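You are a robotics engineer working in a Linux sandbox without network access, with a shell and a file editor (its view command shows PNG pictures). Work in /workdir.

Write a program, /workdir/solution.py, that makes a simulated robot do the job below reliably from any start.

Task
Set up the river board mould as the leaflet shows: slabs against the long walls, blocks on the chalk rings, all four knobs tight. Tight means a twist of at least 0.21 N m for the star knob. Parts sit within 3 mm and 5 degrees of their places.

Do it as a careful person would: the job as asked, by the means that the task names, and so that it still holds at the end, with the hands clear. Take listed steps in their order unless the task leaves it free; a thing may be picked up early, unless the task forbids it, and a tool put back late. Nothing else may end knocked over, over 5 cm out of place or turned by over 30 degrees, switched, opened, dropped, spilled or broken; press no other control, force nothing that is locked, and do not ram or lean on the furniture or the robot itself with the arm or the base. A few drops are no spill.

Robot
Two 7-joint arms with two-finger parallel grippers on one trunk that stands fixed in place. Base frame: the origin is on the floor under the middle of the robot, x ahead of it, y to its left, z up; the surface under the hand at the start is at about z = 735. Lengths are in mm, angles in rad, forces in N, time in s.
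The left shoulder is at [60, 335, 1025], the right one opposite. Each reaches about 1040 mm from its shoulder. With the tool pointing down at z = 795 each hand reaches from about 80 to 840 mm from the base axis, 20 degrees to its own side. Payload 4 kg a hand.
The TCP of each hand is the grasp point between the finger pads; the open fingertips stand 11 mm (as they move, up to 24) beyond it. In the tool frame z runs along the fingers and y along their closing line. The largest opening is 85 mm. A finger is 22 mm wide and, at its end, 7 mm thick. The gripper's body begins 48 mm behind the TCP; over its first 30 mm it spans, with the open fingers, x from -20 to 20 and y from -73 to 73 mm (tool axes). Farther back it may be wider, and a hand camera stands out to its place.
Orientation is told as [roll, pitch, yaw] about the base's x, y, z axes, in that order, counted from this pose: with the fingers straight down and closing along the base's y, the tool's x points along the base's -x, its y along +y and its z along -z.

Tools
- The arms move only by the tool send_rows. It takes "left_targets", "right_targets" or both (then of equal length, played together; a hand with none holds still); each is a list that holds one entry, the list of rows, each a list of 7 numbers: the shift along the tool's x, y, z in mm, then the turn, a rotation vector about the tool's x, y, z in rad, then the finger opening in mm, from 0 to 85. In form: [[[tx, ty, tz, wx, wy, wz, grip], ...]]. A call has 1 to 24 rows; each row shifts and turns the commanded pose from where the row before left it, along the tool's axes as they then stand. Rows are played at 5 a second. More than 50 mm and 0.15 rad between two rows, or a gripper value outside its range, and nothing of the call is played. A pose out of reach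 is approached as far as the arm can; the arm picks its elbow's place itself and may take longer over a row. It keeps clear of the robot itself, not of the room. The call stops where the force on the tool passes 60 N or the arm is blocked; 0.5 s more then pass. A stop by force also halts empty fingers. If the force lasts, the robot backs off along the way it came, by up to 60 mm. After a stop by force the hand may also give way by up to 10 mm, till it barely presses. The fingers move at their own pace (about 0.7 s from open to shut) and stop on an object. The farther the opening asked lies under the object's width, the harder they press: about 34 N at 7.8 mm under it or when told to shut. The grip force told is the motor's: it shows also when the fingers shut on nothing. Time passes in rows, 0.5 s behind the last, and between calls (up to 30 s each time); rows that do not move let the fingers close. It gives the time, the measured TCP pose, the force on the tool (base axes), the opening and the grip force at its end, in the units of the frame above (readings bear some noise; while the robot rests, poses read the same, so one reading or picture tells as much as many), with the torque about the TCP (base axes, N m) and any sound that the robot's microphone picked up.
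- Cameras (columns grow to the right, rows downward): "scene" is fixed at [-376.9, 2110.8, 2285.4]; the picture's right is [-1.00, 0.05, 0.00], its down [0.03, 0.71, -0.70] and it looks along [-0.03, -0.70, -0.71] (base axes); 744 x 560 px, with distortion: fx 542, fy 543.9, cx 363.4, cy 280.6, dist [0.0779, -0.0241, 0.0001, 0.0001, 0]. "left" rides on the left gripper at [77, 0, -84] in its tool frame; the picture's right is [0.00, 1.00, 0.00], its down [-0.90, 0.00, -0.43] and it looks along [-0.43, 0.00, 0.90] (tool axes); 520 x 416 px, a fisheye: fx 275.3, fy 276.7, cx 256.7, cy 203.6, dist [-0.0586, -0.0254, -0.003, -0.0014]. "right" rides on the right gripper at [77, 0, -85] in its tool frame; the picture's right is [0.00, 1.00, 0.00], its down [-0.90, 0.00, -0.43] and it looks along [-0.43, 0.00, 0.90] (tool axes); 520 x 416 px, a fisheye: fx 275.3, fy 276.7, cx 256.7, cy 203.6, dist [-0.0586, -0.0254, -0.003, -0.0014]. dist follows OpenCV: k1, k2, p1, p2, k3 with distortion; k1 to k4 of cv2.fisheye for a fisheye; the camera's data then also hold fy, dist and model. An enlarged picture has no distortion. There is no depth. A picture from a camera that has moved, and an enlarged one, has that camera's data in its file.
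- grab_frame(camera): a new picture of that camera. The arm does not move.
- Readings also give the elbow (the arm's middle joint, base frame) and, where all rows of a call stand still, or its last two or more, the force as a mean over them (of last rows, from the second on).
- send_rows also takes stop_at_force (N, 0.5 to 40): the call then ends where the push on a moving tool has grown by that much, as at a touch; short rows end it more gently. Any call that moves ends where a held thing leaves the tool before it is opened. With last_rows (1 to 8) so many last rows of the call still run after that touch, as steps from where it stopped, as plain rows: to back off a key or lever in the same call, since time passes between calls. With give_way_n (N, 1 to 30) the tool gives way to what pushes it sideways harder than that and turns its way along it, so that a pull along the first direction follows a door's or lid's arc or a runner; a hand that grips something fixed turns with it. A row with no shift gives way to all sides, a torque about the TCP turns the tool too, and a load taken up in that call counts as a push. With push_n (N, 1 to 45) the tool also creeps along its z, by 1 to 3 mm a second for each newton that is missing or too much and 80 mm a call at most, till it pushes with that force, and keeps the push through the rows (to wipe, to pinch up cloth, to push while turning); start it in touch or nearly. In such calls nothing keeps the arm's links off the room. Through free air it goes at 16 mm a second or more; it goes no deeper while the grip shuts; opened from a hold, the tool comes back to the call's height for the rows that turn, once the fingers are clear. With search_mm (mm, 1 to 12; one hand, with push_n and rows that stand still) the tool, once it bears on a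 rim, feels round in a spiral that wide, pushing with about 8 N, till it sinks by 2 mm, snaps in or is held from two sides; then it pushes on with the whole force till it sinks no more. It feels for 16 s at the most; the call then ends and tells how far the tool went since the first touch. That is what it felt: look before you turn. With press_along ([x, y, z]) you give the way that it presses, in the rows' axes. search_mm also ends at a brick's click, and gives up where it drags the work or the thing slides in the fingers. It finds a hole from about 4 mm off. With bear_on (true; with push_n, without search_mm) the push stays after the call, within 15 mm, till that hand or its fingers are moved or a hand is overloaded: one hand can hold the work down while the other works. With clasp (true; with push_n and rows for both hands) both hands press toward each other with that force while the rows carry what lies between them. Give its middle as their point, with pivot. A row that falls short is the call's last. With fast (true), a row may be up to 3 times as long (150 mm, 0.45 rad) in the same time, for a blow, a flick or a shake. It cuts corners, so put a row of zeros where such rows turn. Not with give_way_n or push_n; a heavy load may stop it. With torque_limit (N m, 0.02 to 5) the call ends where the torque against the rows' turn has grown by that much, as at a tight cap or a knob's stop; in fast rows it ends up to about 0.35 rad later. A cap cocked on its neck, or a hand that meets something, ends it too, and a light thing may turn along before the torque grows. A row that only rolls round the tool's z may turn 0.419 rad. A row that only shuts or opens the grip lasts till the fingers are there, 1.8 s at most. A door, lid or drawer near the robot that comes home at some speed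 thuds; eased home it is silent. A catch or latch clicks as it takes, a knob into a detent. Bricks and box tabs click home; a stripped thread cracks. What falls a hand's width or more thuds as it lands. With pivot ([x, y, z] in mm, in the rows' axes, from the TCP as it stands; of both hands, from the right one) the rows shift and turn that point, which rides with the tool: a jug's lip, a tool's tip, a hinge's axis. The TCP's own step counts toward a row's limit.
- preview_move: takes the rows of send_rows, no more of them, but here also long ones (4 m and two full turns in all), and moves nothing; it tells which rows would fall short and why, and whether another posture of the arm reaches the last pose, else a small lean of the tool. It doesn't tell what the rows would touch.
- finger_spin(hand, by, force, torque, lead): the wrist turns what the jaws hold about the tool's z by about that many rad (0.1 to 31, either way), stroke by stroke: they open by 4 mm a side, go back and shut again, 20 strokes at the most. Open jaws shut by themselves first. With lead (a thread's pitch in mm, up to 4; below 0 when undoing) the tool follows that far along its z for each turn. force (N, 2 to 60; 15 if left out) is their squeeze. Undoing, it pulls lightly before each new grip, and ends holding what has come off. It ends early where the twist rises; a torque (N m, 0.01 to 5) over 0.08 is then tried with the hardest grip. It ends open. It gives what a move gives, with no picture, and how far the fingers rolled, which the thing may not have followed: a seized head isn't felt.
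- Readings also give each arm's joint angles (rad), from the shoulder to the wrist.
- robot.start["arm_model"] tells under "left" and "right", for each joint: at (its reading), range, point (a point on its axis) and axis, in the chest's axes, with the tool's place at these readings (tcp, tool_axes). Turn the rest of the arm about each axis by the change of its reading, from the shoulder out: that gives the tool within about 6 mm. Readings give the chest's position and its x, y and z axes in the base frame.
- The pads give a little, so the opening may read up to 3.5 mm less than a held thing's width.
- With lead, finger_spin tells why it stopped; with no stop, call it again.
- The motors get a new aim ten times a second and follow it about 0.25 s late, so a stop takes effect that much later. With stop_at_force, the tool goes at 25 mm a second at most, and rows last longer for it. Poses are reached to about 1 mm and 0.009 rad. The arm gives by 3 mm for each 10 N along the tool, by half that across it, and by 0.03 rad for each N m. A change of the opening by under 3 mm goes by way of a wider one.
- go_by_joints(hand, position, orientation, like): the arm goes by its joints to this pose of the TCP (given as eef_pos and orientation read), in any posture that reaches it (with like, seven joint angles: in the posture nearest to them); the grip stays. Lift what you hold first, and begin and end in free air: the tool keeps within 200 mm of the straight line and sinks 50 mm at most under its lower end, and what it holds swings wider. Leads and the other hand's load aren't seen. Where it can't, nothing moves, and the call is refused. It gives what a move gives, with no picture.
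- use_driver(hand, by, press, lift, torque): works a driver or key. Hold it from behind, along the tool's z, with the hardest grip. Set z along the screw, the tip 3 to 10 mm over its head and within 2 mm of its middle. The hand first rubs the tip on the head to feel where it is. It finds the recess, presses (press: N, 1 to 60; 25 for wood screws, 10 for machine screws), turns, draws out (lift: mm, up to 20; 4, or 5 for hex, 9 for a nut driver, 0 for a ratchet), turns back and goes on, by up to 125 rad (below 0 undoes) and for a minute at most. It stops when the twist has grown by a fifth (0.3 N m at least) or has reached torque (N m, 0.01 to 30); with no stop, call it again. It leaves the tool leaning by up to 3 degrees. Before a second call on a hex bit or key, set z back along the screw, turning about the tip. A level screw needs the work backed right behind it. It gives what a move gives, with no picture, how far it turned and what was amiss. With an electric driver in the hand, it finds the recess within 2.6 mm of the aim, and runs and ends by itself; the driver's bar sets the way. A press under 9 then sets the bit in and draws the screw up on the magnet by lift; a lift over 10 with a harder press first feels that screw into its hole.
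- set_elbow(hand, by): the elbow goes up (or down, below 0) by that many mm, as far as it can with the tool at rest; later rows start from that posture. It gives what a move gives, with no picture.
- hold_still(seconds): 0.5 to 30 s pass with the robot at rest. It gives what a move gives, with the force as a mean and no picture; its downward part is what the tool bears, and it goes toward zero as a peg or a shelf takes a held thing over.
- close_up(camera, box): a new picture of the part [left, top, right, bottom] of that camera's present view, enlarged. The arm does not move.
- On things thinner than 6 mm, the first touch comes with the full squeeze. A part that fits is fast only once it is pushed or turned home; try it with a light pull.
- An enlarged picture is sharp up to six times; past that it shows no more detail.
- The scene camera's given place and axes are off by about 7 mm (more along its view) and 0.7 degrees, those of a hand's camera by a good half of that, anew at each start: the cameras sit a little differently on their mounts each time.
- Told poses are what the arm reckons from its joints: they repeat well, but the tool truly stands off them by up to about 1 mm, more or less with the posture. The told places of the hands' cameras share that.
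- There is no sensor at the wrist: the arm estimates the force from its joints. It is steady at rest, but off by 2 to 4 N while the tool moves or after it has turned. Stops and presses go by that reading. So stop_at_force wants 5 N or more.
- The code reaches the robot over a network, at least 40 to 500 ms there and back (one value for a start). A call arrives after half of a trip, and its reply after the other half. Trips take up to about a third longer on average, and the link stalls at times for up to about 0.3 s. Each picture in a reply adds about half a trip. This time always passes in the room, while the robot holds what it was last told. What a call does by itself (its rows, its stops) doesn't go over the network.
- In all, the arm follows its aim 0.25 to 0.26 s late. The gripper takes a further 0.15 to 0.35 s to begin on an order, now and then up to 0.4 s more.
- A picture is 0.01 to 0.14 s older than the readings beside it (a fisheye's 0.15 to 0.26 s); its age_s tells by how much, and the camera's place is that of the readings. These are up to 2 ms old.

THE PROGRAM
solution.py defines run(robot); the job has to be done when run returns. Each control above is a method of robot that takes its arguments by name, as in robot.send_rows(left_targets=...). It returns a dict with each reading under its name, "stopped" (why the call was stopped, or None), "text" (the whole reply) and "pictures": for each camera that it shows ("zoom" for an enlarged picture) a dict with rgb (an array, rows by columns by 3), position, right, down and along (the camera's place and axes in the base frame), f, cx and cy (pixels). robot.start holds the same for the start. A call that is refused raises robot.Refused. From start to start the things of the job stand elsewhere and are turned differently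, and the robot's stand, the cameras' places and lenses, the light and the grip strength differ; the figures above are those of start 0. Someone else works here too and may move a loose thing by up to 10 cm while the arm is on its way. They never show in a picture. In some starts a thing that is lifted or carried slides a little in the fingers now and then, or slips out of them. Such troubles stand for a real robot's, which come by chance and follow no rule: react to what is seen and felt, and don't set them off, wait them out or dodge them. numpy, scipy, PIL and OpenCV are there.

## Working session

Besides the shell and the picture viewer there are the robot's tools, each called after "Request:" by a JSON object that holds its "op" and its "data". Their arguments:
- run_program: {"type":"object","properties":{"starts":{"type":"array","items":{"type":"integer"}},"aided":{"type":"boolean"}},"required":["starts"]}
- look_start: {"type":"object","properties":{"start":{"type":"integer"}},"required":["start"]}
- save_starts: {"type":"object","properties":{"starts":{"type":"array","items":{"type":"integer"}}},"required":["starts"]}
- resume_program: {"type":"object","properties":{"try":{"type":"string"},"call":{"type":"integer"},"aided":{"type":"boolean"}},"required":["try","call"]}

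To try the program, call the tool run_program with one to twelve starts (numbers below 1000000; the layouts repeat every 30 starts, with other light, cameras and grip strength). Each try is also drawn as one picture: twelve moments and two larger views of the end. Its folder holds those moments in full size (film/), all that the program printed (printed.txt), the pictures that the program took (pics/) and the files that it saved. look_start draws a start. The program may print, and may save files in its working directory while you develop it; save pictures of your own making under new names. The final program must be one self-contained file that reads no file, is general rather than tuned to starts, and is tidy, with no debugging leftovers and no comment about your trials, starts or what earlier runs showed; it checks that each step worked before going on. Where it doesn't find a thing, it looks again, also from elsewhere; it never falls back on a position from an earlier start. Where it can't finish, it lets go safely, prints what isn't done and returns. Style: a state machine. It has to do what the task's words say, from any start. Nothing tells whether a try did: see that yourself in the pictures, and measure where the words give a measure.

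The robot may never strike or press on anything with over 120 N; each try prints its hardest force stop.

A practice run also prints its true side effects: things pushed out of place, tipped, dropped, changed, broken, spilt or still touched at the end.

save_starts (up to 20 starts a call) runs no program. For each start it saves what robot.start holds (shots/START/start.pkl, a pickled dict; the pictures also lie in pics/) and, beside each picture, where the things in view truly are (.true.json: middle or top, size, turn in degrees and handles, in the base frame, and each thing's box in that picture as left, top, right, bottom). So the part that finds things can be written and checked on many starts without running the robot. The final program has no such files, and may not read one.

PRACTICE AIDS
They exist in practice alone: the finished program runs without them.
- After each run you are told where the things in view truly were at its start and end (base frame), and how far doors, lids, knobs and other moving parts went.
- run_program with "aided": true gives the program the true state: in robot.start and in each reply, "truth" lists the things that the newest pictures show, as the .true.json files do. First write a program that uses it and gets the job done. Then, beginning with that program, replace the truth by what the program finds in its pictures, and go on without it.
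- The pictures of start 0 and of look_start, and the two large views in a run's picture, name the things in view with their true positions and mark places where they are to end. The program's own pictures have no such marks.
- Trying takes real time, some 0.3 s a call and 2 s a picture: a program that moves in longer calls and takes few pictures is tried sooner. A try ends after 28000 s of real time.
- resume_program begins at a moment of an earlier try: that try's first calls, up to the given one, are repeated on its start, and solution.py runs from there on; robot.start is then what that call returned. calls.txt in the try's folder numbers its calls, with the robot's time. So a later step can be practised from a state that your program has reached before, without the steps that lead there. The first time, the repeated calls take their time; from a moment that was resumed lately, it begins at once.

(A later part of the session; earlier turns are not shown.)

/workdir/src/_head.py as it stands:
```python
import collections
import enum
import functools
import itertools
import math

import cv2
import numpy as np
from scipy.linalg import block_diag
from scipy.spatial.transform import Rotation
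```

```bash
cd /workdir/src; cat i_job.py | tail -n +231; cd ..; cat build.py trace.py restore.py lg.py sh.py dev.py ed.py
```

```text
        """Measure the part in the fingers and its place below, and bring the one just over the other."""
        arm, bench, part, slot = self.arm, self.bench, self.part, self.plan.drop.slot
        for attempt in range(4):
            part.pose = arm.tool @ self.held
            views = [arm.look()] + ([arm.look(part.place - 15 * EZ, 50)] if part.kind.round and attempt else [])
            bench.fit_held(part, arm.tool, views)
            self.held = inverse(arm.tool) @ part.pose
            if slot:
                if not bench.measure_plate(views):
                    raise Setback("the plate is not where it was")
                for guide in bench.guides(part.kind):
                    bench.refresh(guide, views)
            above = shifted(self.seat(), self.headroom() * EZ)
            if arm.strain(above) == math.inf or bench.relief(part).room(self.seat(), arm.gap) < 0:
                raise Setback(f"the {part.kind.name} cannot be put down as it is held")
            distance, angle = apart(arm.tool, above)
            if distance < 2.5 and angle < 1.5:
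                arm.settle(above)
                return State.INSERT
            arm.go(above, step=12, rest=2)
        raise Setback(f"the {part.kind.name} could not be lined up")

    def seat(self):
        """The tool's pose when the held part is at its place."""
        drop = self.plan.drop
        target = landing(drop.slot, self.bench.target(drop.slot)) if drop.slot else drop.target
        return Part(self.part.kind, drop.tool @ self.held).nearest_way(target) @ inverse(self.held)

    def headroom(self):
        slot = self.plan.drop.slot
        return (slot.entry if slot else 0) + (24 if self.part.kind.round or not slot else 6)

    def insert(self):
        """Lower the part, slowly where it enters its guides and where it lands."""
        arm, slot, bottom = self.arm, self.plan.drop.slot, self.seat()[2, 3]
        entry = slot.entry if slot else 0
        screwed = slot and slot.kind is KNOB
        stages = [(self.headroom() - entry - 3, 5), (6, 2)] + ([] if screwed else [(entry - 7, 5), (min(6, entry - 1), 2)])
        arm.sink(*stages)
        if screwed:
            if abs(arm.tool[2, 3] - bottom - entry) > 4:
                raise Setback("the knob did not meet its stud")
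            return State.START_THREAD
        if entry and abs(arm.tool[2, 3] - bottom - entry) < min(4, entry / 2):
            arm.press([arm.aim] * 4, 10, search_mm=3)
            arm.sink((arm.tool[2, 3] - bottom - 4, 4), (3, 2))
        if arm.tool[2, 3] - bottom > 3:
            raise Setback(f"the {self.part.kind.name} did not go down")
        return State.RELEASE

    def release(self):
        arm, part, drop = self.arm, self.part, self.plan.drop
        part.pose, self.held = arm.tool @ self.held, None
        part.moved_aside |= drop.slot is None
        arm.grip(drop.opening)
        self.rise(max(SAFE_Z, top_of(part) + 15))
        return State.CHECK

    def check(self):
        """See where the part has ended up."""
        bench, part, view = self.bench, self.part, self.look_at(self.part)
        rating, goals = 0.0, [goal for goal in bench.goals(part.kind) if size(goal[1][:3, 3] - part.place) < 25]
        for slot, target in goals:
            level = frame([*part.place[:2], target[2, 3]], swing(part.pose[:3, 2], EZ) @ part.pose[:3, :3])
            pose, rating = best_fit(part.kind, [level], [view], bench.blockers(part), LEVEL_PLAY, 4.0)
            if rating > 0.5:
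                part.pose, part.rating = grooves_sorted(part.kind, pose, [view]), rating
                part.slot = slot if part.sits_at(target) else None
        if rating <= 0.5 and not self.relocate(part, view):
            bench.parts.remove(part)
            return State.SEARCH
        return State.CHOOSE

    def slide(self):
        """Draw a slab against its wall by closing the fingers round both."""
        bench, slab = self.bench, self.part
        slot, target = next(goal for goal in bench.goals(SLAB) if stands_off(slab, goal[1]))
        clamp = plan_clamp(bench, self.arms, slab, slot)
        if clamp is None:
            raise Setback("no hand can reach round the slab and its wall")
        self.use(clamp.arm)
        arm, above = clamp.arm, with_tips_at(clamp.start, clamp.opening, PLATE_Z + 50)
        arm.opening = clamp.opening
        self.travel(arm, above)
        arm.settle(above)
        arm.move(clamp.start, step=4, stop_at_force=10)
        if apart(arm.tool, clamp.start)[0] > 3:
            raise Setback("a finger met something beside the slab")
        arm.go(clamp.end, step=3)
        arm.grip(clamp.width - 3)
        if arm.gap < clamp.width + 5:
            slab.pose = target @ frame([carry(inverse(target), slab.place)[0], 0, 0])
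        arm.grip(arm.gap + 8)
        self.rise()
        return State.CHECK

    # ------------------------------------------------------------ knobs

    def start_thread(self):
        """Press the knob on its stud and turn it until the thread takes it down."""
        arm, knob, slot, strokes = self.arm, self.part, self.plan.drop.slot, self.plan.drop.strokes
        axis, sweep = frame((arm.tool @ self.held)[:3, 3]), min(180, strokes.high - strokes.low)
        arm.press([axis @ frame(rot=about(EZ, -angle)) @ inverse(axis) @ arm.aim
                   for angle in np.linspace(0, sweep, math.ceil(sweep / 8.3) + 1)[1:]], 5)
        knob.pose = arm.tool @ self.held
        if knob.place[2] - self.bench.target(slot)[2, 3] > 8.5:
            raise Setback("the knob's thread did not take")
        knob.slot, self.held = slot, None
        knob.screwing = Screwing(arm, strokes, knob, self.bench.target(slot))
        return State.SPIN

    def regrip(self):
        """Come down round a knob that is on its stud."""
        knob, screwing = self.part, self.part.screwing
        self.use(screwing.arm)
        arm, screwing.angle = self.arm, screwing.strokes.high - 30
        arm.opening = KNOB_OPENING
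        self.travel(arm, screwing.tool(screwing.angle, 40), rest=2)
        self.measure_knob(knob)
        arm.move(screwing.tool(screwing.angle, screwing.height), step=5, stop_at_force=10)
        if apart(arm.tool, screwing.tool(screwing.angle, screwing.height))[0] > 3:
            raise Setback("a finger met the knob")
        return State.TIGHTEN

    def measure_knob(self, knob):
        """See how high a knob stands on its stud and how its star is turned."""
        bench, views = self.bench, [self.arm.look(), self.look_at(knob)]
        if not bench.measure_plate(views):
            raise Setback("the plate is not where it was")
        seat = bench.target(knob.slot)
        starts = [seat @ frame(height * EZ, about(EZ, spin)) for height in (0, 5) for spin in (0, 20, 40)]
        pose, rating = best_fit(KNOB, starts, views[1:], bench.blockers(knob), stiffness([0.5, 0.5, 3], [0.1, 0.1, 10]), 3.0)
        if rating < 0.35:
            raise Setback("the knob does not show on its stud")
        knob.pose = pose
        knob.screwing.note(seat)

    def spin(self):
        """Run the knob down with a light grip, until it stays behind in the fingers."""
        while self.part.screwing.turned < 14 * 360:
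            if not self.part.screwing.stroke():
                return State.TIGHTEN
        self.let_go_of_knob()
        return State.FINISH

    def tighten(self):
        """Turn on with a firm grip. The star only forces the fingers apart at about twice the twist that is asked."""
        screwing = self.part.screwing
        if not screwing.forces_fingers_apart():
            return State.SPIN
        self.let_go_of_knob()
        self.measure_knob(self.part)
        if screwing.height > 2:
            raise Setback("a knob binds before it is down")
        screwing.times_tight += 1
        return State.CHOOSE

    def let_go_of_knob(self):
        self.arm.grip(KNOB_OPENING)
        self.rise(top_of(self.part) + 25)

    # ------------------------------------------------------------ trouble, and the end

    def recover(self):
        """Back straight up, and go on from what the hand holds."""
        arm, part = self.arm, self.part
        if self.held is not None and self.grips():
            self.tries[part] += 1
            arm.go(lifted(arm.aim, part.kind, arm.aim @ self.held), step=10)
            return State.CARRY if self.tries[part] % 3 else State.SET_DOWN
        lost = self.held is not None
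        if lost:
            part.pose, self.held = arm.tool @ self.held, None
            self.bench.parts.remove(part)
        if arm:
            arm.grip(max(arm.opening, arm.gap + 4 * (arm.squeeze > 2)))
            self.rise(SAFE_Z + 20)
        if self.bench is None or self.bench.board is None:
            return State.FIND_PLATE
        return State.SEARCH if lost else State.CHOOSE

    def set_down(self):
        """Put the held part on a free spot of the board, to be taken anew."""
        spots = [(None, spot) for spot in free_spots(self.bench, self.part)]
        drop = plan_drop(self.arm, self.part.kind, self.plan.hold, spots, self.bench.relief(self.part))
        if drop is NO_DROP:
            raise Setback("there is no free spot")
        self.plan = self.plan._replace(drop=drop)
        return State.CARRY

    def inspect(self):
        return State.FINISH

    def finish(self):
        for arm in self.arms:
            self.park(arm)
        undone = self.bench.open_slots() if self.bench else LEAFLET
        print("Not done: " + ", ".join(slot.name for slot in undone) if undone else "The mould is set up.")
        return State.DONE


def run(robot):
    job, state = Job(robot), State.FIND_PLATE
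    while state is not State.DONE:
        state = job.step(state)
import glob,sys
s=''.join(open(f).read() for f in ['/workdir/src/_head.py']+sorted(glob.glob('/workdir/src/[a-z]*.py')))
for a in sys.argv[1:]: s+=open(a).read()
open('/workdir/solution.py','w').write(s.rstrip()+'\n');compile(s,'s','exec');print(len(s.split('\n')),'lines')


# ---- development tracing
import pickle, time, io, sys, os
np.set_printoptions(precision=2, suppress=True, linewidth=220)
_OUT = open('out.txt', 'w'); _LOG = open('log.pks', 'wb'); _N = [0, 0]; _T = [0.0]
def say(*a): _print(*a, file=_OUT, flush=True)
_print = print
def print(*a): say('!!', *a); _print(('%.0f ' % _T[0]) + ' '.join(map(str, a))[:110])
def pz(p): return 'None' if p is None else f"{p[:3,3]} yaw {heading(p[:3,0]):.1f} up {p[:3,2]*100}"
def dump(kind, **kw): pickle.dump(dict(kind=kind, call=_N[0], **kw), _LOG); _LOG.flush()
def _who():
    f = sys._getframe(2); n = []
    while f and len(n) < 2:
        if f.f_code.co_name not in ('play', '_play', 'move', 'wait', '_read', 'read', '_vinit', 'look', '<listcomp>', 'step', '_step', 'run'): n.append(f.f_code.co_name)
        f = f.f_back
    return '<'.join(n)
_read0 = Arm.read
def _read(s, r):
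    _read0(s, r); h = s.side; _T[0] = r['time']
    extra = [l for l in r.get('text', '').split('\n') if l and not l.startswith(('time', 'left_', 'right_', 'chest', 'left joints', 'right joints'))]
    say(' #%d' % _N[0], r['time'], _who(), h[0], r[h+'_eef_pos'], r[h+'_orientation'], 'F', r[h+'_force'], 'M', r[h+'_moment'], 'gap', r[h+'_finger_gap'], r[h+'_grasp_force'], 'q', np.array(r[h+'_joint angles']), ' | '.join(extra)[:330] if _N[0] else '')
Arm.read = _read
_play0 = Arm.play
def _play(s, poses, *a, **k):
    r = _play0(s, poses, *a, **k)
    if len(poses): say('     err', s.tool[:3, 3] - poses[-1][:3, 3], np.degrees(turn_of(s.tool[:3, :3] @ poses[-1][:3, :3].T)), len(poses))
    return r
Arm.play = _play
_vinit0 = View.__init__
def _vinit(s, picture, arm):
    _vinit0(s, picture, arm); s.number = _N[1]; _N[1] += 1
    dump('view', cam=picture, hand=arm.side, gap=arm.gap, told_mount=arm.told_mount, mount=arm.mount, white=arm.white, tag=_who(), number=s.number)
    say(' view', s.number, _who(), arm.side[0], picture.get('model', 'zoom'))
View.__init__ = _vinit
class _Robot:
    def __init__(s, r): s.r = r; s.start = r.start; s.Refused = r.Refused
    def __getattr__(s, n):
        def f(**kw):
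            _N[0] += 1
            return getattr(s.r, n)(**kw)
        return f
class _P(pickle.Pickler):
    def persistent_id(s, o):
        if isinstance(o, Kind): return ('kind', o.name)
        if isinstance(o, Slot): return ('slot', o.name)
        if isinstance(o, _Robot): return ('robot',)
        if isinstance(o, View): return ('view', o.number, o.arm.side)
        if isinstance(o, type) and o.__name__ in globals() and globals()[o.__name__] is o and o.__name__ != 'Rotation': return ('class', o.__name__)
        if type(o) in (Plan, Drop): return ('nt', type(o).__name__, o._asdict())
    def reducer_override(s, o):
        if type(o) in (Job, Arm, Bench, Part, Hold, Strokes, Screwing): return (object.__new__, (type(o),), o.__dict__)
        return NotImplemented
_step0 = Job.step
def _step(s, state):
    b = io.BytesIO(); _P(b).dump(s); dump('job', state=state.name, job=b.getvalue(), views=_N[1], time=_T[0])
    t = time.process_time(); say('==', state.name, '#%d' % _N[0], 't %.0f' % _T[0])
    new = _step0(s, state); p = s.part
    if state.name in ('CALIBRATE', 'SURVEY', 'SEARCH') and s.bench:
        say('   plate', pz(s.bench.plate))
        for q in s.bench.loose(): say('   part', q.kind.name, pz(q.pose), '%.2f' % q.rating)
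    elif state.name in ('CHOOSE', 'APPROACH') and s.plan:
        P = s.plan; say('   plan', P.part.kind.name, pz(P.part.pose), 'r%.2f' % P.part.rating, P.arm.side, 'cost %.1f' % P.cost, 'hold', P.hold.pose[:3, 3], 'lean', P.hold.lean, 'open %.0f/%.0f/%.0f' % (P.hold.width, P.opening, P.drop.opening), P.drop.slot and P.drop.slot.name)
    elif p and s.bench: say('   ', p.kind.name, pz(inverse(s.bench.plate) @ p.pose), 'r%.2f' % p.rating, p.slot and p.slot.name, '| plate', pz(s.bench.plate)[:38], p.screwing and 'turned %.0f h %.1f' % (p.screwing.turned, p.screwing.height) or '')
    say('   cpu %.1f' % (time.process_time() - t))
    return new
Job.step = _step
_fh0 = Bench.fit_held
def _fh(s, part, tool, views):
    a = part.pose
    try: return _fh0(s, part, tool, views)
    finally: say('   held shift', (part.pose[:3, 3] - a[:3, 3]) @ tool[:3, :3], 'turn', np.degrees(turn_of(part.pose[:3, :3] @ a[:3, :3].T)) @ tool[:3, :3], 'r%.2f' % part.rating)
Bench.fit_held = _fh
exec(open('/workdir/restore.py').read()) if 'RESUME' in globals() else None
_run0 = run
def run(robot):
    t = time.time()
    try:
        if 'RESUME' in globals():
            job, state, rec = restore(*RESUME, _Robot(robot)); _N[:] = rec['call'], rec['views']
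            for v in job.views: dump('view', **{k: x for k, x in v.log.items() if k not in ('kind', 'call')})
            while state is not State.DONE and state.name not in globals().get('STOP_AT', ()): state = job.step(state)
        else: _run0(_Robot(robot))
    except BaseException:
        import traceback; say(traceback.format_exc()); _print(traceback.format_exc()[-300:])
    _print('real %.0f cpu %.0f calls %d pics %d' % (time.time() - t, time.process_time(), _N[0], _N[1]))
import pickle, io, types
def records(run):
    out = []
    with open(f'/workdir/runs/{run}/log.pks', 'rb') as f:
        while True:
            try: out.append(pickle.load(f))
            except Exception: return out
def rebuild(l, arm):
    v = object.__new__(View); gap, mount = arm.gap, arm.mount; arm.gap = l['gap']
    globals().get('_vinit0', View.__init__)(v, l['cam'], arm); arm.gap = gap; v.number = l['number']; v.log = l
    return v
def restore(run, call, robot=None, state=None, R=None):
    R = R or records(run); rec = [l for l in R if l['kind'] == 'job' and l['call'] == call and state in (None, l['state'])][0]
    class U(pickle.Unpickler):
        def persistent_load(s, p):
            if p[0] == 'kind': return [k for k in KIT if k.name == p[1]][0]
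            if p[0] == 'slot': return [k for k in LEAFLET if k.name == p[1]][0]
            if p[0] == 'robot': return robot
            if p[0] == 'class': return globals()[p[1]]
            if p[0] == 'nt': return globals()[p[1]](**{k: p[2].get(k) for k in globals()[p[1]]._fields})
            return p
    job = U(io.BytesIO(rec['job'])).load(); V = {l['number']: l for l in R if l['kind'] == 'view'}
    arms = {a.side: a for a in job.arms}
    job.views = [rebuild(V[p[1]], arms[p[2]]) for p in job.views]
    job.view_no = lambda n: rebuild(V[n], arms[V[n]['hand']])
    return job, State[rec['state']], rec
import sys,re
run,a,b=sys.argv[1],int(sys.argv[2]),int(sys.argv[3]);mode=sys.argv[4] if len(sys.argv)>4 else ''
n=0
for l in open(f'/workdir/runs/{run}/out.txt'):
    m=re.match(r'( #|== \w+ #)(\d+)',l)
    if m: n=int(m.group(2))
    if a<=n<=b:
        if l.startswith('   cpu') and float(l.split()[1])<2: continue
        if l.startswith('     err') and mode!='e': continue
        if mode=='s' and l.startswith((' #',' view')): continue
        if mode!='q': l=re.sub(r' q \[.*?\]','',l)
        if mode!='m': l=re.sub(r' M \[.*?\]','',l)
        print(re.sub(r' +',' ',l.rstrip())[:260])
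from dev import *
R=[l for l in records(sys.argv[1]) if l['kind']=='view']
ix=eval(sys.argv[2]);w=int(sys.argv[3]) if len(sys.argv)>3 else 3
sheet([lab(R[i]['cam']['rgb'],i) for i in ix],w=w,s=int(sys.argv[4]) if len(sys.argv)>4 else 500)
import pickle,glob,sys,types,json
_src=''.join(open(f).read() for f in ['/workdir/src/_head.py']+sorted(glob.glob('/workdir/src/[a-z]*.py')))
exec(compile(_src,'solution','exec'),globals())
from sheet import sheet
np.set_printoptions(precision=2,suppress=True,linewidth=200)
def load(run):
    L=pickle.load(open(run+'/log.pkl','rb'));arms={};V=[]
    for l in L:
        if l['hand'] not in arms:
            tm=l.get('told_mount')
            if tm is None: tm=inverse(frame(*l['pose']))@told_camera(l['cam'])
            arms[l['hand']]=types.SimpleNamespace(told_mount=tm,mount=tm.copy(),side=l['hand'])
        a=arms[l['hand']];a.gap=l['gap'];v=View(l['cam'],a);v.tag=l['tag'];v.log=l;V.append(v)
    return V,arms
def draw(view,items,k=2,blockers=()):
    im=cv2.resize(np.array(view.log['cam']['rgb']),None,fx=k,fy=k,interpolation=cv2.INTER_CUBIC)
    for e,p in items:
        _,X,_,_=visible_edges(view,e,p,blockers)
        for u in (view.pixels(X)+.5)*k-.5: cv2.circle(im,tuple(np.round(u*8).astype(int).tolist()),8,(0,255,255),-1,cv2.LINE_AA,3)
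    return im
def plane(view,T,u0,u1,v0,v1,res,step=10):
    U,W=np.meshgrid(np.arange(u0,u1,res),np.arange(v1,v0,-res))
    im=view.sample(view.pixels(carry(T,np.stack([U,W,0*U],-1)))).clip(0,255)
    im=(255*(im/255)**.7).astype(np.uint8).copy()
    for v in np.arange(np.ceil(v0/step)*step,v1,step):
        cv2.putText(im,str(int(v)),(0,int((v1-v)/res)),0,.35,(255,0,255),1)
        for u in np.arange(np.ceil(u0/step)*step,u1,step): cv2.circle(im,(int(round((u-u0)/res)),int(round((v1-v)/res))),1,(0,255,255),-1)
    for u in np.arange(np.ceil(u0/step)*step,u1,step): cv2.putText(im,str(int(u)),(int((u-u0)/res)-8,10),0,.35,(255,0,255),1)
    return im
def pz(p): return f"{p[:3,3]} yaw {heading(p[:3,0]):.2f} up {p[:3,2]*100}"
if 'gripper_boxes' not in globals():
    def gripper_boxes(gap): return [box_between([-12,s*gap/2,-30],[12,s*(gap/2+9),24]) for s in(1,-1)]+[box_between([-20,s*gap/2,-80],[20,s*75,-12]) for s in(1,-1)]+[box_between([-38,-40,-150],[38,40,-60])]
def load_start(s):
    d=pickle.load(open(f'/workdir/shots/{s}/start.pkl','rb'));V=[]
    for h in ('left','right'):
        tool=frame(d[h+'_eef_pos'],Rotation.from_euler('xyz',d[h+'_orientation']).as_matrix()@TOOL_DOWN)
        tm=inverse(tool)@told_camera(d['pictures'][h]);a=types.SimpleNamespace(told_mount=tm,mount=tm.copy(),side=h,gap=d[h+'_finger_gap'])
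        v=View(d['pictures'][h],a);v.log=dict(cam=d['pictures'][h]);V.append(v)
    return V
def truth(s):
    th={}
    for c in ('scene','left','right'):
        for t in json.load(open(f'/workdir/shots/{s%30}/pics/000_{c}.true.json'))['things']: th[(t['name'],tuple(t['centre']))]=t
    return [th[k] for k in sorted(th)]
def records(run):
    out=[]
    with open(f'/workdir/runs/{run}/log.pks','rb') as f:
        while True:
            try: out.append(pickle.load(f))
            except Exception: return out
def loadv(run,told=False):
    arms={};V=[]
    for l in records(run):
        if l['kind']!='view': continue
        a=arms.setdefault(l['hand'],types.SimpleNamespace(told_mount=l['told_mount'],side=l['hand']))
        a.mount=l['told_mount'].copy() if told else l['mount'];a.gap=l['gap'];v=View(l['cam'],a);v.tag=l['tag'];v.log=l;v.number=len(V);V.append(v)
    return V,arms
def lab(im,t): return cv2.putText(np.ascontiguousarray(np.clip(im,0,255).astype(np.uint8)),str(t),(5,22),0,.7,(255,0,255),2)
exec(open('/workdir/restore.py').read())
def sub(p,a,b):
    p='/workdir/'+p;s=open(p).read();assert s.count(a)==1,(p,a[:60],s.count(a));open(p,'w').write(s.replace(a,b))
def between(p,a,b,new):
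    p='/workdir/'+p;s=open(p).read();assert s.count(a)==1,(p,a[:60],s.count(a));i=s.index(a);j=s.index(b,i+1) if b else len(s);open(p,'w').write(s[:i]+new+s[j:])
```

```bash
cd /workdir; python build.py trace.py
```

```text
1990 lines
```

Request:
{"op": "run_program", "data": {"starts": [5,0,1,13]}}

```text
start 5: the program ran to its end; ended at 761 s after 478 calls; force stops 0; side effects: none; picture: runs/016_start5/film.png
truly, at the start (base frame, mm): long mould wall middle [490.0, 175.0, 773.0], turned -180.0 degrees; short mould wall middle [389.0, 273.0, 773.0], turned 0.0 degrees; live-edge walnut slab middle [510.0, -232.0, 764.0], turned 0.0 degrees; clamp bar middle [510.0, 325.0, 758.0], turned 0.0 degrees; long mould wall middle [490.0, 225.0, 773.0], turned -180.0 degrees; short mould wall middle [551.0, 273.0, 773.0], turned 0.0 degrees; live-edge walnut slab middle [510.0, -312.0, 764.0], turned 0.0 degrees; clamp bar middle [510.0, -381.0, 758.0], turned 0.0 degrees; hold-down block middle [411.0, 130.0, 762.0], turned -32.0 degrees; hold-down block middle [386.0, 25.0, 762.0], turned -11.0 degrees; hold-down block middle [396.0, -87.0, 762.0], turned 69.0 degrees; hold-down block middle [386.0, -152.0, 762.0], turned 127.0 degrees; round spirit level middle [355.0, -276.0, 760.0], turned 63.0 degrees; star knob middle [315.0, 139.0, 763.0], turned 76.0 degrees; star knob middle [338.0, 29.0, 763.0], turned -90.0 degrees; star knob middle [307.0, -36.0, 763.0], turned 102.0 degrees
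truly, at the end (base frame, mm): long mould wall middle [599.0, -6.0, 789.0], turned 90.0 degrees; short mould wall middle [531.0, -114.0, 789.0], turned 0.0 degrees; live-edge walnut slab middle [493.0, -6.0, 780.0], turned -90.0 degrees; clamp bar middle [510.0, 325.0, 758.0], turned 0.0 degrees; long mould wall middle [461.0, -6.0, 789.0], turned -90.0 degrees; short mould wall middle [529.0, 103.0, 789.0], turned 0.0 degrees; live-edge walnut slab middle [567.0, -5.0, 780.0], turned 90.0 degrees; clamp bar middle [510.0, -381.0, 758.0], turned 0.0 degrees; hold-down block middle [489.0, -60.0, 800.0], turned 32.0 degrees; hold-down block middle [576.0, -60.0, 800.0], turned -22.0 degrees; hold-down block middle [489.0, 50.0, 800.0], turned 79.0 degrees; hold-down block middle [575.0, 50.0, 800.0], turned 148.0 degrees; round spirit level middle [355.0, -276.0, 760.0], turned 63.0 degrees; star knob middle [315.0, 139.0, 763.0], turned 76.0 degrees; star knob middle [338.0, 29.0, 763.0], turned -90.0 degrees; star knob middle [307.0, -36.0, 763.0], turned 102.0 degrees
187 INSERT: the short wall did not go down
204 INSERT: the short wall did not go down
761 Not done: far right block, far left block, right clamp bar, left clamp bar, near right knob, near left knob, f
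real 851 cpu 69 calls 478 pics 154

start 0: the program ran to its end; ended at 602 s after 315 calls; force stops 0; side effects: rm end0 is still touched; picture: runs/016_start0/film.png
truly, at the start (base frame, mm): long mould wall middle [540.0, 125.0, 773.0], turned -180.0 degrees; short mould wall middle [439.0, 223.0, 773.0], turned 0.0 degrees; live-edge walnut slab middle [560.0, -282.0, 764.0], turned 0.0 degrees; clamp bar middle [560.0, 275.0, 758.0], turned 0.0 degrees; long mould wall middle [540.0, 175.0, 773.0], turned -180.0 degrees; short mould wall middle [589.0, 218.0, 773.0], turned 12.0 degrees; live-edge walnut slab middle [560.0, -362.0, 764.0], turned 0.0 degrees; clamp bar middle [560.0, -431.0, 758.0], turned 0.0 degrees; hold-down block middle [450.0, 50.0, 762.0], turned -90.0 degrees; hold-down block middle [446.0, 6.0, 762.0], turned 48.0 degrees; hold-down block middle [450.0, -66.0, 762.0], turned -90.0 degrees; hold-down block middle [450.0, -124.0, 762.0], turned -90.0 degrees; round spirit level middle [341.0, 135.0, 751.0], turned -90.0 degrees; star knob middle [371.0, 50.0, 763.0], turned 37.0 degrees; star knob middle [388.0, -21.0, 763.0], turned -90.0 degrees; star knob middle [408.0, -139.0, 763.0], turned 176.0 degrees
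truly, at the end (base frame, mm): long mould wall middle [503.0, -134.0, 789.0], turned -79.0 degrees; short mould wall middle [482.0, -470.0, 958.0], turned -90.0 degrees; live-edge walnut slab middle [572.0, -322.0, 764.0], turned 2.0 degrees; clamp bar middle [560.0, 275.0, 758.0], turned 0.0 degrees; long mould wall middle [635.0, -107.0, 789.0], turned 101.0 degrees; short mould wall middle [548.0, -15.0, 789.0], turned 12.0 degrees; live-edge walnut slab middle [561.0, -370.0, 764.0], turned -3.0 degrees; clamp bar middle [560.0, -431.0, 758.0], turned 0.0 degrees; hold-down block middle [450.0, 50.0, 762.0], turned -90.0 degrees; hold-down block middle [446.0, 6.0, 762.0], turned 48.0 degrees; hold-down block middle [450.0, -66.0, 762.0], turned -90.0 degrees; hold-down block middle [450.0, -124.0, 762.0], turned -90.0 degrees; round spirit level middle [341.0, 135.0, 751.0], turned -90.0 degrees; star knob middle [371.0, 50.0, 763.0], turned 37.0 degrees; star knob middle [388.0, -21.0, 763.0], turned -90.0 degrees; star knob middle [408.0, -139.0, 763.0], turned 176.0 degrees
235 ALIGN: the plate is not where it was
240 ALIGN: the plate is not where it was
245 ALIGN: the plate is not where it was
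257 INSERT: the short wall did not go down
269 INSERT: the short wall did not go down
282 INSERT: the short wall did not go down
296 INSERT: the short wall did not go down
308 INSERT: the short wall did not go down
321 INSERT: the short wall did not go down
335 INSERT: the short wall did not go down
348 INSERT: the short wall did not go down
361 INSERT: the short wall did not go down
374 INSERT: the short wall did not go down
387 INSERT: the short wall did not go down
400 INSERT: the short wall did not go down
414 INSERT: the short wall did not go down
427 INSERT: the short wall did not go down
441 INSERT: the short wall did not go down
454 INSERT: the short wall did not go down
467 INSERT: the short wall did not go down
480 INSERT: the short wall did not go down
493 INSERT: the short wall did not go down
506 INSERT: the short wall did not go down
520 INSERT: the short wall did not go down
533 INSERT: the short wall did not go down
545 INSERT: the short wall did not go down
558 INSERT: the short wall did not go down
572 INSERT: the short wall did not go down
585 INSERT: the short wall did not go down
597 INSERT: the short wall did not go down
602 Not done: right short wall, near slab, far slab, near right block, near left block, far right block, far left 
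real 672 cpu 43 calls 315 pics 98

start 1: the program ran to its end; ended at 748 s after 466 calls; force stops 0; side effects: none; picture: runs/016_start1/film.png
truly, at the start (base frame, mm): long mould wall middle [490.0, 175.0, 773.0], turned -180.0 degrees; short mould wall middle [360.0, 334.0, 773.0], turned -96.0 degrees; live-edge walnut slab middle [510.0, -232.0, 764.0], turned 0.0 degrees; clamp bar middle [552.0, 331.0, 758.0], turned 161.0 degrees; long mould wall middle [490.0, 225.0, 773.0], turned -180.0 degrees; short mould wall middle [551.0, 273.0, 773.0], turned 0.0 degrees; live-edge walnut slab middle [510.0, -312.0, 764.0], turned 0.0 degrees; clamp bar middle [510.0, -381.0, 758.0], turned 0.0 degrees; hold-down block middle [402.0, 116.0, 762.0], turned -39.0 degrees; hold-down block middle [400.0, 42.0, 762.0], turned -90.0 degrees; hold-down block middle [374.0, -15.0, 762.0], turned -1.0 degrees; hold-down block middle [400.0, -74.0, 762.0], turned -90.0 degrees; round spirit level middle [348.0, -173.0, 760.0], turned 32.0 degrees; star knob middle [317.0, 134.0, 763.0], turned 66.0 degrees; star knob middle [289.0, 1.0, 749.0], turned 110.0 degrees; star knob middle [313.0, -45.0, 763.0], turned 76.0 degrees
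truly, at the end (base frame, mm): long mould wall middle [599.0, -4.0, 789.0], turned 90.0 degrees; short mould wall middle [531.0, -113.0, 789.0], turned 180.0 degrees; live-edge walnut slab middle [567.0, -3.0, 780.0], turned 90.0 degrees; clamp bar middle [552.0, 331.0, 758.0], turned 161.0 degrees; long mould wall middle [462.0, -4.0, 789.0], turned -89.0 degrees; short mould wall middle [532.0, 103.0, 789.0], turned 1.0 degrees; live-edge walnut slab middle [494.0, -6.0, 780.0], turned -89.0 degrees; clamp bar middle [510.0, -381.0, 758.0], turned 0.0 degrees; hold-down block middle [576.0, 51.0, 800.0], turned -31.0 degrees; hold-down block middle [575.0, -58.0, 800.0], turned -88.0 degrees; hold-down block middle [490.0, -61.0, 800.0], turned -102.0 degrees; hold-down block middle [490.0, 49.0, 800.0], turned -91.0 degrees; round spirit level middle [348.0, -173.0, 760.0], turned 32.0 degrees; star knob middle [317.0, 134.0, 763.0], turned 66.0 degrees; star knob middle [289.0, 1.0, 749.0], turned 110.0 degrees; star knob middle [313.0, -45.0, 763.0], turned 76.0 degrees
200 INSERT: the short wall did not go down
748 Not done: far right block, far left block, right clamp bar, left clamp bar, near right knob, near left knob, f
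real 824 cpu 66 calls 466 pics 148

start 13: the program ran to its end; ended at 815 s after 471 calls; force stops 0; side effects: none; picture: runs/016_start13/film.png
truly, at the start (base frame, mm): long mould wall middle [490.0, 225.0, 773.0], turned -180.0 degrees; short mould wall middle [389.0, 323.0, 773.0], turned 0.0 degrees; live-edge walnut slab middle [510.0, -182.0, 764.0], turned 0.0 degrees; clamp bar middle [420.0, 440.0, 751.0], turned -138.0 degrees; long mould wall middle [490.0, 275.0, 773.0], turned -180.0 degrees; short mould wall middle [551.0, 323.0, 773.0], turned 0.0 degrees; live-edge walnut slab middle [510.0, -262.0, 764.0], turned 0.0 degrees; clamp bar middle [510.0, -331.0, 758.0], turned 0.0 degrees; hold-down block middle [400.0, 150.0, 762.0], turned -90.0 degrees; hold-down block middle [391.0, 86.0, 762.0], turned 9.0 degrees; hold-down block middle [400.0, 34.0, 762.0], turned -90.0 degrees; hold-down block middle [396.0, -93.0, 762.0], turned 41.0 degrees; round spirit level middle [293.0, 36.0, 751.0], turned 18.0 degrees; star knob middle [317.0, 190.0, 763.0], turned -7.0 degrees; star knob middle [345.0, 120.0, 763.0], turned -172.0 degrees; star knob middle [356.0, 4.0, 763.0], turned -172.0 degrees
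truly, at the end (base frame, mm): long mould wall middle [599.0, 44.0, 789.0], turned 90.0 degrees; short mould wall middle [530.0, -64.0, 789.0], turned 0.0 degrees; live-edge walnut slab middle [494.0, 44.0, 780.0], turned -91.0 degrees; clamp bar middle [420.0, 440.0, 751.0], turned -138.0 degrees; long mould wall middle [462.0, 44.0, 789.0], turned -91.0 degrees; short mould wall middle [530.0, 153.0, 789.0], turned 0.0 degrees; live-edge walnut slab middle [567.0, 45.0, 780.0], turned 90.0 degrees; clamp bar middle [510.0, -331.0, 758.0], turned 0.0 degrees; hold-down block middle [400.0, 150.0, 762.0], turned -90.0 degrees; hold-down block middle [391.0, 86.0, 762.0], turned 9.0 degrees; hold-down block middle [492.0, 99.0, 800.0], turned 6.0 degrees; hold-down block middle [396.0, -93.0, 762.0], turned 41.0 degrees; round spirit level middle [292.0, 36.0, 751.0], turned 16.0 degrees; star knob middle [317.0, 190.0, 763.0], turned -7.0 degrees; star knob middle [345.0, 120.0, 763.0], turned -172.0 degrees; star knob middle [356.0, 4.0, 763.0], turned -173.0 degrees
815 Not done: near right block, near left block, far right block, far left block, right clamp bar, left clamp bar,
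real 912 cpu 68 calls 471 pics 151
```

```bash
cd /workdir; python lg.py 016_start5 60 150 e | cut -c1-230 | head -190
```

```text
 #60 133.5 sink<insert l [463.3, -4.3, 805.1] [-0.002, 0.003, -1.569] F [-2.4, 1.7, 4.5] gap 16.1 25.6
 err [ 0.85 -0.59 1.88] [0.14 0.12 0.18] 18
 long wall [-67.55 -0.34 85.89] yaw -89.8 up [ 0.01 -0.25 100. ] r0.95 None | plate [530.53 -3.56 769. ] yaw -0.1 up [ -
== RELEASE #60 t 134
 #61 135.3 grip<release l [463.3, -4.3, 805.0] [0.0, 0.002, -1.569] F [0.8, 1.0, -0.9] gap 28.3 0.1
 err [ 0.85 -0.59 1.78] [0.09 0. 0.18] 1
 #62 137.5 go<rise l [462.8, -3.6, 873.4] [0.0, 0.002, -1.569] F [1.1, -0.3, -1.2] gap 28.3 0.1
 err [ 0.35 0.11 -0.75] [0.09 0. 0.18] 8
 long wall [-67.18 -0.55 19.89] yaw -89.8 up [ 0.21 -0.25 100. ] r0.95 None | plate [530.53 -3.56 769. ] yaw -0.1 up [ -
== CHECK #62 t 138
 view 28 look_at<check l fisheye
 long wall [-67.37 -1.41 20. ] yaw -89.9 up [ 0. 0.01 100. ] r0.79 near long wall | plate [530.53 -3.56 769. ] yaw -0.1 up [ -
== CHOOSE #63 t 138
 plan long wall [489.77 176.63 772.99] yaw 180.0 up [ 0. -0. 100.] r0.76 left cost 1.0 hold [ 0. 0. 17.3] lean 0 open 16/32/28 far long wall
== APPROACH #63 t 138
 #64 142.4 go<travel l [489.4, 176.7, 834.9] [-0.005, 0.002, -3.142] F [0.1, 1.5, 0.6] gap 32.4 0.0
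 err [-0.37 0.07 -0.9 ] [ 0.29 -0.12 0.02] 20
 view 29 look_at<approach l fisheye
 plan long wall [490.2 176.41 772.99] yaw 179.9 up [ 0. 0. 100.] r0.90 left cost 0.7 hold [ 0. 0. 17.3] lean 0 open 16/32/28 far long wall
== GRASP #65 t 142
 #66 143.6 go<settle l [490.7, 175.9, 835.4] [-0.004, 0.002, -3.142] F [0.8, 1.6, 0.1] gap 32.4 0.1
 err [ 0.5 -0.51 -0.4 ] [ 0.23 -0.12 0.05] 1
 #67 146.4 grasp<<module> l [490.0, 176.3, 789.2] [-0.005, 0.002, -3.142] F [-0.9, -0.8, -0.9] gap 32.4 0.1
 err [-0.2 -0.11 -1.09] [ 0.29 -0.12 0.05] 11
 #68 147.6 grip<grasp l [490.2, 176.3, 789.4] [-0.006, 0.002, 3.142] F [-0.9, -1.0, -1.2] gap 16.1 25.7
 err [-0. -0.11 -0.89] [ 0.34 -0.12 0.09] 1
 view 30 grasp<<module> l fisheye
 #70 149.4 go<grasp l [490.1, 176.3, 819.6] [-0.005, 0.002, -3.141] F [0.3, 0.1, -4.9] gap 16.1 25.9
 err [-0.1 -0.11 -0.69] [ 0.29 -0.12 0.1 ] 5
 long wall [-40.8 180.57 3.98] yaw 179.9 up [ -0.02 -0.37 100. ] r0.90 None | plate [530.53 -3.56 769. ] yaw -0.1 up [ -
== CARRY #70 t 149
 #71 154.2 go<travel l [598.4, -4.1, 885.4] [-0.002, -0.004, 1.573] F [-1.1, 0.9, -2.8] gap 16.1 26.0
 err [-0.12 -0.38 -1.26] [ 0.22 -0.11 0.26] 21
 long wall [-40.8 180.57 3.98] yaw 179.9 up [ -0.02 -0.37 100. ] r0.90 None | plate [530.53 -3.56 769. ] yaw -0.1 up [ -
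== ALIGN #71 t 154
 view 31 align<<module> l fisheye
 held shift [-0.26 0.41 0.01] turn [ 0.04 -0.01 0.02] r0.93
 #73 156.2 go<align l [598.1, -4.1, 871.1] [-0.002, -0.004, 1.573] F [0.9, -1.3, -2.3] gap 16.1 26.3
 err [ 0.12 -0.67 -1.31] [ 0.34 -0.03 -0.17] 5
 view 32 align<<module> l fisheye
 held shift [-0.24 0.42 -0.01] turn [ 0.03 0.02 -0.1 ] r0.95
 #75 157.3 go<settle l [598.1, -4.2, 871.3] [-0.002, -0.004, 1.573] F [0.9, -1.0, -2.4] gap 16.1 25.2
 err [ 0.08 -0.62 -1.1 ] [ 0.32 -0.06 -0.03] 1
 long wall [68.1 -0.42 85.7 ] yaw 90.0 up [ -0.11 -0.56 100. ] r0.95 None | plate [529.92 -3.02 769. ] yaw -0.0 up [ -
== INSERT #75 t 157
 #76 161.5 sink<insert l [598.3, -4.6, 805.5] [-0.002, 0.002, 1.571] F [-2.2, -0.2, 3.6] gap 16.1 26.2
 err [ 0.28 -1.02 2.1 ] [-0.02 -0.06 -0.15] 18
 long wall [68.1 -0.42 85.7 ] yaw 90.0 up [ -0.11 -0.56 100. ] r0.95 None | plate [529.92 -3.02 769. ] yaw -0.0 up [ -
== RELEASE #76 t 162
 #77 163.4 grip<release l [598.3, -4.6, 805.5] [-0.002, 0.002, 1.572] F [-2.5, 0.9, 0.3] gap 28.3 0.2
 err [ 0.28 -1.02 2.1 ] [-0.02 -0.06 -0.09] 1
 #78 165.6 go<rise l [598.4, -4.2, 873.5] [-0.002, 0.002, 1.572] F [-3.1, -0.1, -0.1] gap 28.3 0.1
 err [ 0.38 -0.62 -0.68] [-0.02 -0.06 -0.09] 8
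 long wall [68.3 -1.03 20.1 ] yaw 89.9 up [ -0.11 0.04 100. ] r0.95 None | plate [529.92 -3.02 769. ] yaw -0.0 up [ -
== CHECK #78 t 166
 view 33 look_at<check l fisheye
 long wall [68.22 0.74 20. ] yaw 90.0 up [ -0. 0.02 100. ] r0.80 far long wall | plate [529.92 -3.02 769. ] yaw -0.0 up [ -
== CHOOSE #79 t 166
 plan short wall [551.14 274.5 772.99] yaw 0.1 up [ 0. -0. 100.] r0.84 left cost 1.0 hold [ 0. 0. 17.3] lean 0 open 12/28/24 left short wall
== APPROACH #79 t 166
 #80 170.8 go<travel l [550.5, 274.3, 835.1] [0.0, 0.002, -3.136] F [-0.5, 0.4, 1.6] gap 28.3 0.1
 err [-0.64 -0.2 -1.05] [-0. -0.11 0.23] 20
 view 34 look_at<approach l fisheye
 plan short wall [551.27 274.8 772.99] yaw 0.4 up [ 0. -0. 100.] r0.95 left cost 0.6 hold [ 0. 0. 17.3] lean 0 open 12/28/24 left short wall
== GRASP #81 t 171
 #82 172.0 go<settle l [550.9, 275.0, 835.4] [0.0, 0.002, -3.136] F [-1.7, 1.1, 1.1] gap 28.3 0.1
 err [-0.37 0.2 -0.75] [ 0. -0.11 -0.12] 1
 #83 174.8 grasp<<module> l [551.0, 274.5, 789.2] [0.0, 0.0, -3.136] F [-0.3, -1.0, -2.1] gap 28.3 0.1
 err [-0.27 -0.3 -1.09] [-0. -0. -0.12] 11
 #84 176.0 grip<grasp l [551.0, 274.5, 789.5] [0.0, 0.002, -3.136] F [0.4, -1.6, -1.1] gap 12.0 25.4
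 err [-0.27 -0.3 -0.79] [ 0. -0.11 -0.12] 1
 view 35 grasp<<module> l fisheye
 #86 177.8 go<grasp l [550.4, 274.4, 819.5] [0.0, 0.0, -3.136] F [0.2, -0.3, -3.4] gap 12.0 25.7
 err [-0.87 -0.4 -0.79] [-0. -0. -0.12] 5
 short wall [ 21.38 278.41 3.95] yaw 0.3 up [ 0.01 0.35 100. ] r0.95 None | plate [529.92 -3.02 769. ] yaw -0.0 up [ -
== CARRY #86 t 178
 #87 181.2 go<travel l [529.9, 104.3, 885.5] [0.0, 0.0, -3.126] F [0.0, 0.4, -2.6] gap 12.0 26.0
 err [-0.37 -0.34 -1.17] [ 0. 0. -0.01] 14
 short wall [ 21.38 278.41 3.95] yaw 0.3 up [ 0.01 0.35 100. ] r0.95 None | plate [529.92 -3.02 769. ] yaw -0.0 up [ -
== ALIGN #87 t 181
 view 36 align<<module> l fisheye
 held shift [0.09 0.05 0. ] turn [-0. -0.01 0.16] r0.95
 #89 183.4 go<align l [530.3, 102.6, 850.5] [0.0, 0.0, -3.126] F [0.0, 0.0, -1.2] gap 12.0 25.8
 err [-0.08 -0.37 -1.02] [-0.2 0.13 0.18] 6
 view 37 align<<module> l fisheye
 held shift [-0.32 -0.01 0. ] turn [ 0.01 -0.01 0.03] r0.94
 #91 184.5 go<settle l [530.2, 102.7, 850.4] [0.0, 0.0, -3.126] F [-0.8, -0.2, -1.4] gap 12.0 25.5
 err [-0.23 0.04 -1.13] [-0.19 0.14 0.29] 1
 short wall [ 0.45 107.24 64.97] yaw 0.7 up [ 0.24 0.35 100. ] r0.94 None | plate [529.81 -3.78 769. ] yaw -0.0 up [
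== INSERT #91 t 184
 #92 187.1 sink<insert l [530.3, 102.2, 827.7] [-0.002, -0.002, -3.128] F [0.4, -1.0, 1.2] gap 12.0 25.3 stopped in row 10 (left hand): the force on the tool changed by as much as was asked; the commanded pose now lies on the row'
 err [-0.13 -0.46 24.17] [-0.08 0.26 0.17] 14
!! INSERT: the short wall did not go down
 short wall [ 0.45 107.24 64.97] yaw 0.7 up [ 0.24 0.35 100. ] r0.94 None | plate [529.81 -3.78 769. ] yaw -0.0 up [
== RECOVER #92 t 187
 #93 189.1 go<recover l [530.1, 102.2, 887.2] [0.0, 0.0, -3.128] F [0.1, -0.9, -0.7] gap 12.0 25.4
 err [-0.33 -0.46 0.69] [-0.19 0.14 0.17] 7
 short wall [ 0.45 107.24 64.97] yaw 0.7 up [ 0.24 0.35 100. ] r0.94 None | plate [529.81 -3.78 769. ] yaw -0.0 up [
== CARRY #93 t 189
 #94 191.8 go<travel l [529.7, 103.9, 887.1] [0.0, 0.0, -3.128] F [1.2, 0.2, -2.0] gap 12.0 25.6
 err [-0.57 -0.74 0.41] [ 0. 0. -0.12] 10
 short wall [ 0.45 107.24 64.97] yaw 0.7 up [ 0.24 0.35 100. ] r0.94 None | plate [529.81 -3.78 769. ] yaw -0.0 up [
== ALIGN #94 t 192
 view 38 align<<module> l fisheye
 held shift [-4.92 -0.04 -2.03] turn [ -0.01 -14.63 -0.12] r0.85
 #96 194.3 go<align l [531.6, 102.3, 851.1] [-0.002, 0.255, -3.134] F [0.9, 0.1, -0.3] gap 12.0 26.2
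 err [-0.34 -0.75 0.84] [-0.1 0.16 0.02] 7
 view 39 align<<module> l fisheye
 held shift [ 0.01 0.13 -0. ] turn [0.01 0. 0.02] r0.86
 #98 195.5 go<settle l [531.6, 102.4, 851.0] [-0.002, 0.255, -3.134] F [0.7, 0.1, 0.0] gap 12.0 25.5
 err [-0.16 -0.74 0.75] [-0.09 0.16 0.03] 1
 short wall [ 0.48 106.48 66.85] yaw 0.4 up [ 0.28 0.16 100. ] r0.86 None | plate [529.91 -3.4 769. ] yaw -0.1 up [
== INSERT #98 t 196
 #99 197.6 sink<insert l [532.5, 102.4, 840.5] [-0.005, 0.265, -3.134] F [-0.5, -0.1, -0.8] gap 12.0 26.0 stopped in row 7 (left hand): the force on the tool changed by as much as was asked; the commanded pose now lies on the row'
 err [ 0.74 -0.74 38.25] [ 0.08 -0.41 0.07] 14
 #100 203.0 press<insert l [531.2, 102.4, 822.1] [0.008, 0.419, -3.126] F [-1.8, -0.7, -0.1] gap 12.0 26.4 the left tool went since the first touch: [-0.8, 0.2, -12.8] | stopped in row 4 (left hand): it sank and bears again, or is
 err [ -0.56 -0.74 -18.4 ] [-0.52 -9.24 0.29] 4
 #101 204.2 sink<insert l [531.3, 102.3, 822.1] [0.009, 0.421, -3.126] F [-1.1, 0.8, 1.1] gap 12.0 25.3 stopped in row 3 (left hand): the force on the tool changed by as much as was asked; the commanded pose now lies on the row's 
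 err [ 0.1 -0.1 16.85] [-0.05 -0.12 -0.02] 6
!! INSERT: the short wall did not go down
 short wall [ 0.48 106.48 66.85] yaw 0.4 up [ 0.28 0.16 100. ] r0.86 None | plate [529.91 -3.4 769. ] yaw -0.1 up [
== RECOVER #101 t 204
 #102 206.6 go<recover l [531.2, 101.9, 895.4] [0.009, 0.419, -3.125] F [0.8, 0.7, -2.3] gap 12.0 25.5
 err [ 0. -0.5 0.11] [-0.05 -0. 0.03] 9
 short wall [ 0.48 106.48 66.85] yaw 0.4 up [ 0.28 0.16 100. ] r0.86 None | plate [529.91 -3.4 769. ] yaw -0.1 up [
== CARRY #102 t 207
 #103 209.7 go<travel l [530.1, 103.8, 900.4] [-0.002, 0.003, -3.129] F [0.9, 0.7, -2.2] gap 12.0 26.1
 err [-0.17 -0.84 0.24] [ 0.12 -0.17 -0.18] 12
 short wall [ 0.48 106.48 66.85] yaw 0.4 up [ 0.28 0.16 100. ] r0.86 None | plate [529.91 -3.4 769. ] yaw -0.1 up [
== ALIGN #103 t 210
 view 40 align<<module> l fisheye
 held shift [ 6.36 -0.23 1.49] turn [-0.01 12.73 -0.11] r0.98
 #105 212.2 go<align l [527.9, 102.1, 850.9] [-0.005, 0.037, -3.138] F [2.1, -0.3, -1.0] gap 12.0 25.9
 err [-0.81 -0.66 -0.02] [ 0.06 -0.08 -0.07] 8
 view 41 align<<module> l fisheye
 held shift [-0.02 0.2 0. ] turn [ 0.02 -0. 0.13] r0.98
 #107 213.3 go<settle l [528.0, 102.2, 850.8] [-0.005, 0.037, -3.138] F [1.5, -0.1, -1.0] gap 12.0 25.8
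 err [-0.96 -0.47 -0.12] [ 0.08 -0.08 -0.12] 1
 short wall [ -0.45 106.67 65.98] yaw 0.1 up [ -0.14 -0.13 100. ] r0.98 None | plate [530.29 -3.69 769. ] yaw -0.1 up [
== INSERT #107 t 213
 #108 216.7 sink<insert l [528.9, 102.4, 805.5] [-0.004, 0.044, -3.138] F [-1.5, -0.6, 2.6] gap 12.0 25.5
 err [-0.06 -0.27 2.58] [ 0.03 -0.48 -0.13] 14
 short wall [ -0.45 106.67 65.98] yaw 0.1 up [ -0.14 -0.13 100. ] r0.98 None | plate [530.29 -3.69 769. ] yaw -0.1 up [
== RELEASE #108 t 217
 #109 217.8 grip<release l [528.1, 102.6, 803.6] [-0.004, 0.035, -3.138] F [-0.6, -0.7, -0.8] gap 24.0 0.0
 err [-0.86 -0.07 0.68] [ 0.02 0.04 -0.13] 1
 #110 220.0 go<rise l [527.9, 102.3, 875.3] [-0.004, 0.035, -3.138] F [-0.8, 1.6, -1.5] gap 24.0 0.2
 err [-1.06 -0.37 0.55] [ 0.02 0.04 -0.13] 8
 short wall [ 0.66 106.95 20.6 ] yaw 0.1 up [ -0.84 -0.03 100. ] r0.98 None | plate [530.29 -3.69 769. ] yaw -0.1 up [
== CHECK #110 t 220
 view 42 look_at<check l fisheye
 short wall [ 0.68 107.07 20. ] yaw 0.1 up [ -0. 0.01 100. ] r0.91 left short wall | plate [530.29 -3.69 769. ] yaw -0.1 up [
== CHOOSE #111 t 220
 plan short wall [388.35 274.87 772.99] yaw 0.1 up [ 0. -0. 100.] r0.84 left cost 0.9 hold [ 0. 0. 17.3] lean 0 open 12/28/24 right short wall
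== APPROACH #111 t 220
 #112 223.8 go<travel l [387.7, 274.7, 836.5] [-0.004, 0.002, -3.14] F [0.7, -0.7, 2.0] gap 28.1 0.0
 err [-0.65 -0.17 0.35] [ 0.23 -0.11 -0.03] 14
 view 43 look_at<approach l fisheye
 plan short wall [389.16 274.24 772.99] yaw -0.1 up [ 0. -0. 100.] r0.96 left cost 0.7 hold [ 0. 0. 17.3] lean 0 open 12/28/24 right short wall
== GRASP #113 t 224
 #114 225.0 go<settle l [388.8, 274.2, 836.6] [-0.004, 0.002, -3.138] F [1.3, -0.8, 1.6] gap 28.1 0.1
 err [-0.36 -0.04 0.45] [ 0.23 -0.11 0.28] 1
 #115 227.8 grasp<<module> l [388.1, 274.0, 790.4] [-0.004, 0.0, -3.138] F [-1.3, 0.8, 0.1] gap 28.1 0.1
 err [-1.06 -0.24 0.11] [0.23 0. 0.28] 11
 #116 229.0 grip<grasp l [388.0, 274.1, 790.4] [-0.004, 0.0, -3.14] F [-1.0, 1.3, -0.4] gap 12.0 25.6
 err [-1.16 -0.14 0.11] [ 0.23 -0. 0.17] 1
 view 44 grasp<<module> l fisheye
 #118 230.8 go<grasp l [388.1, 273.8, 820.7] [-0.004, 0.0, -3.14] F [-3.1, 2.3, -2.9] gap 12.0 25.4
 err [-1.06 -0.44 0.41] [ 0.23 -0. 0.17] 5
 short wall [-141.26 278.54 3.96] yaw 0.0 up [ 0.02 0.11 100. ] r0.96 None | plate [530.29 -3.69 769. ] yaw -0.1 up [
== CARRY #118 t 231
 #119 235.2 go<travel l [528.7, -112.8, 888.0] [-0.004, 0.0, -3.138] F [-1.3, 0.3, -2.7] gap 12.0 26.0
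 err [-1.19 -0.35 0.55] [0.23 0. 0.03] 19
 short wall [-141.26 278.54 3.96] yaw 0.0 up [ 0.02 0.11 100. ] r0.96 None | plate [530.29 -3.69 769. ] yaw -0.1 up [
== ALIGN #119 t 235
 view 45 align<<module> l fisheye
 held shift [-0.06 0.2 -0. ] turn [ 0.1 0. -0.03] r0.96
 #121 237.4 go<align l [528.0, -113.6, 852.6] [-0.004, 0.0, -3.138] F [-0.5, 0.3, -4.0] gap 12.0 25.6
 err [-1.23 -0.43 0.21] [0.05 0. 0.1 ] 6
 view 46 align<<module> l fisheye
 held shift [-0.13 -0.11 -0. ] turn [ 0.06 0. -0.12] r0.96
 #123 238.6 go<settle l [528.1, -113.7, 852.8] [-0.004, 0.0, -3.138] F [-1.0, 1.4, -3.7] gap 12.0 25.7
 err [-1.14 -0.62 0.41] [ 0.11 -0. 0.24] 1
 #124 239.3 go<settle l [529.6, -112.8, 852.4] [-0.003, 0.0, 3.136] F [-0.4, 1.1, -4.4] gap 12.0 25.8
 err [0.36 0.28 0.01] [ 0.05 -0. -0.29] 1
 short wall [ -1.43 -109.19 66.21] yaw 0.3 up [ -0. -0.18 100. ] r0.96 None | plate [530.63 -3.61 769. ] yaw -0.0 up [
== INSERT #124 t 239
 #125 242.8 sink<insert l [529.6, -113.4, 806.2] [-0.003, 0.002, 3.136] F [-1.8, 0.2, 3.0] gap 12.0 25.8
 err [ 0.36 -0.32 1.81] [ 0.05 -0.12 -0.29] 14
 short wall [ -1.43 -109.19 66.21] yaw 0.3 up [ -0. -0.18 100. ] r0.96 None | plate [530.63 -3.61 769. ] yaw -0.0 up [
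```

View /workdir/runs/016_start5/film.png

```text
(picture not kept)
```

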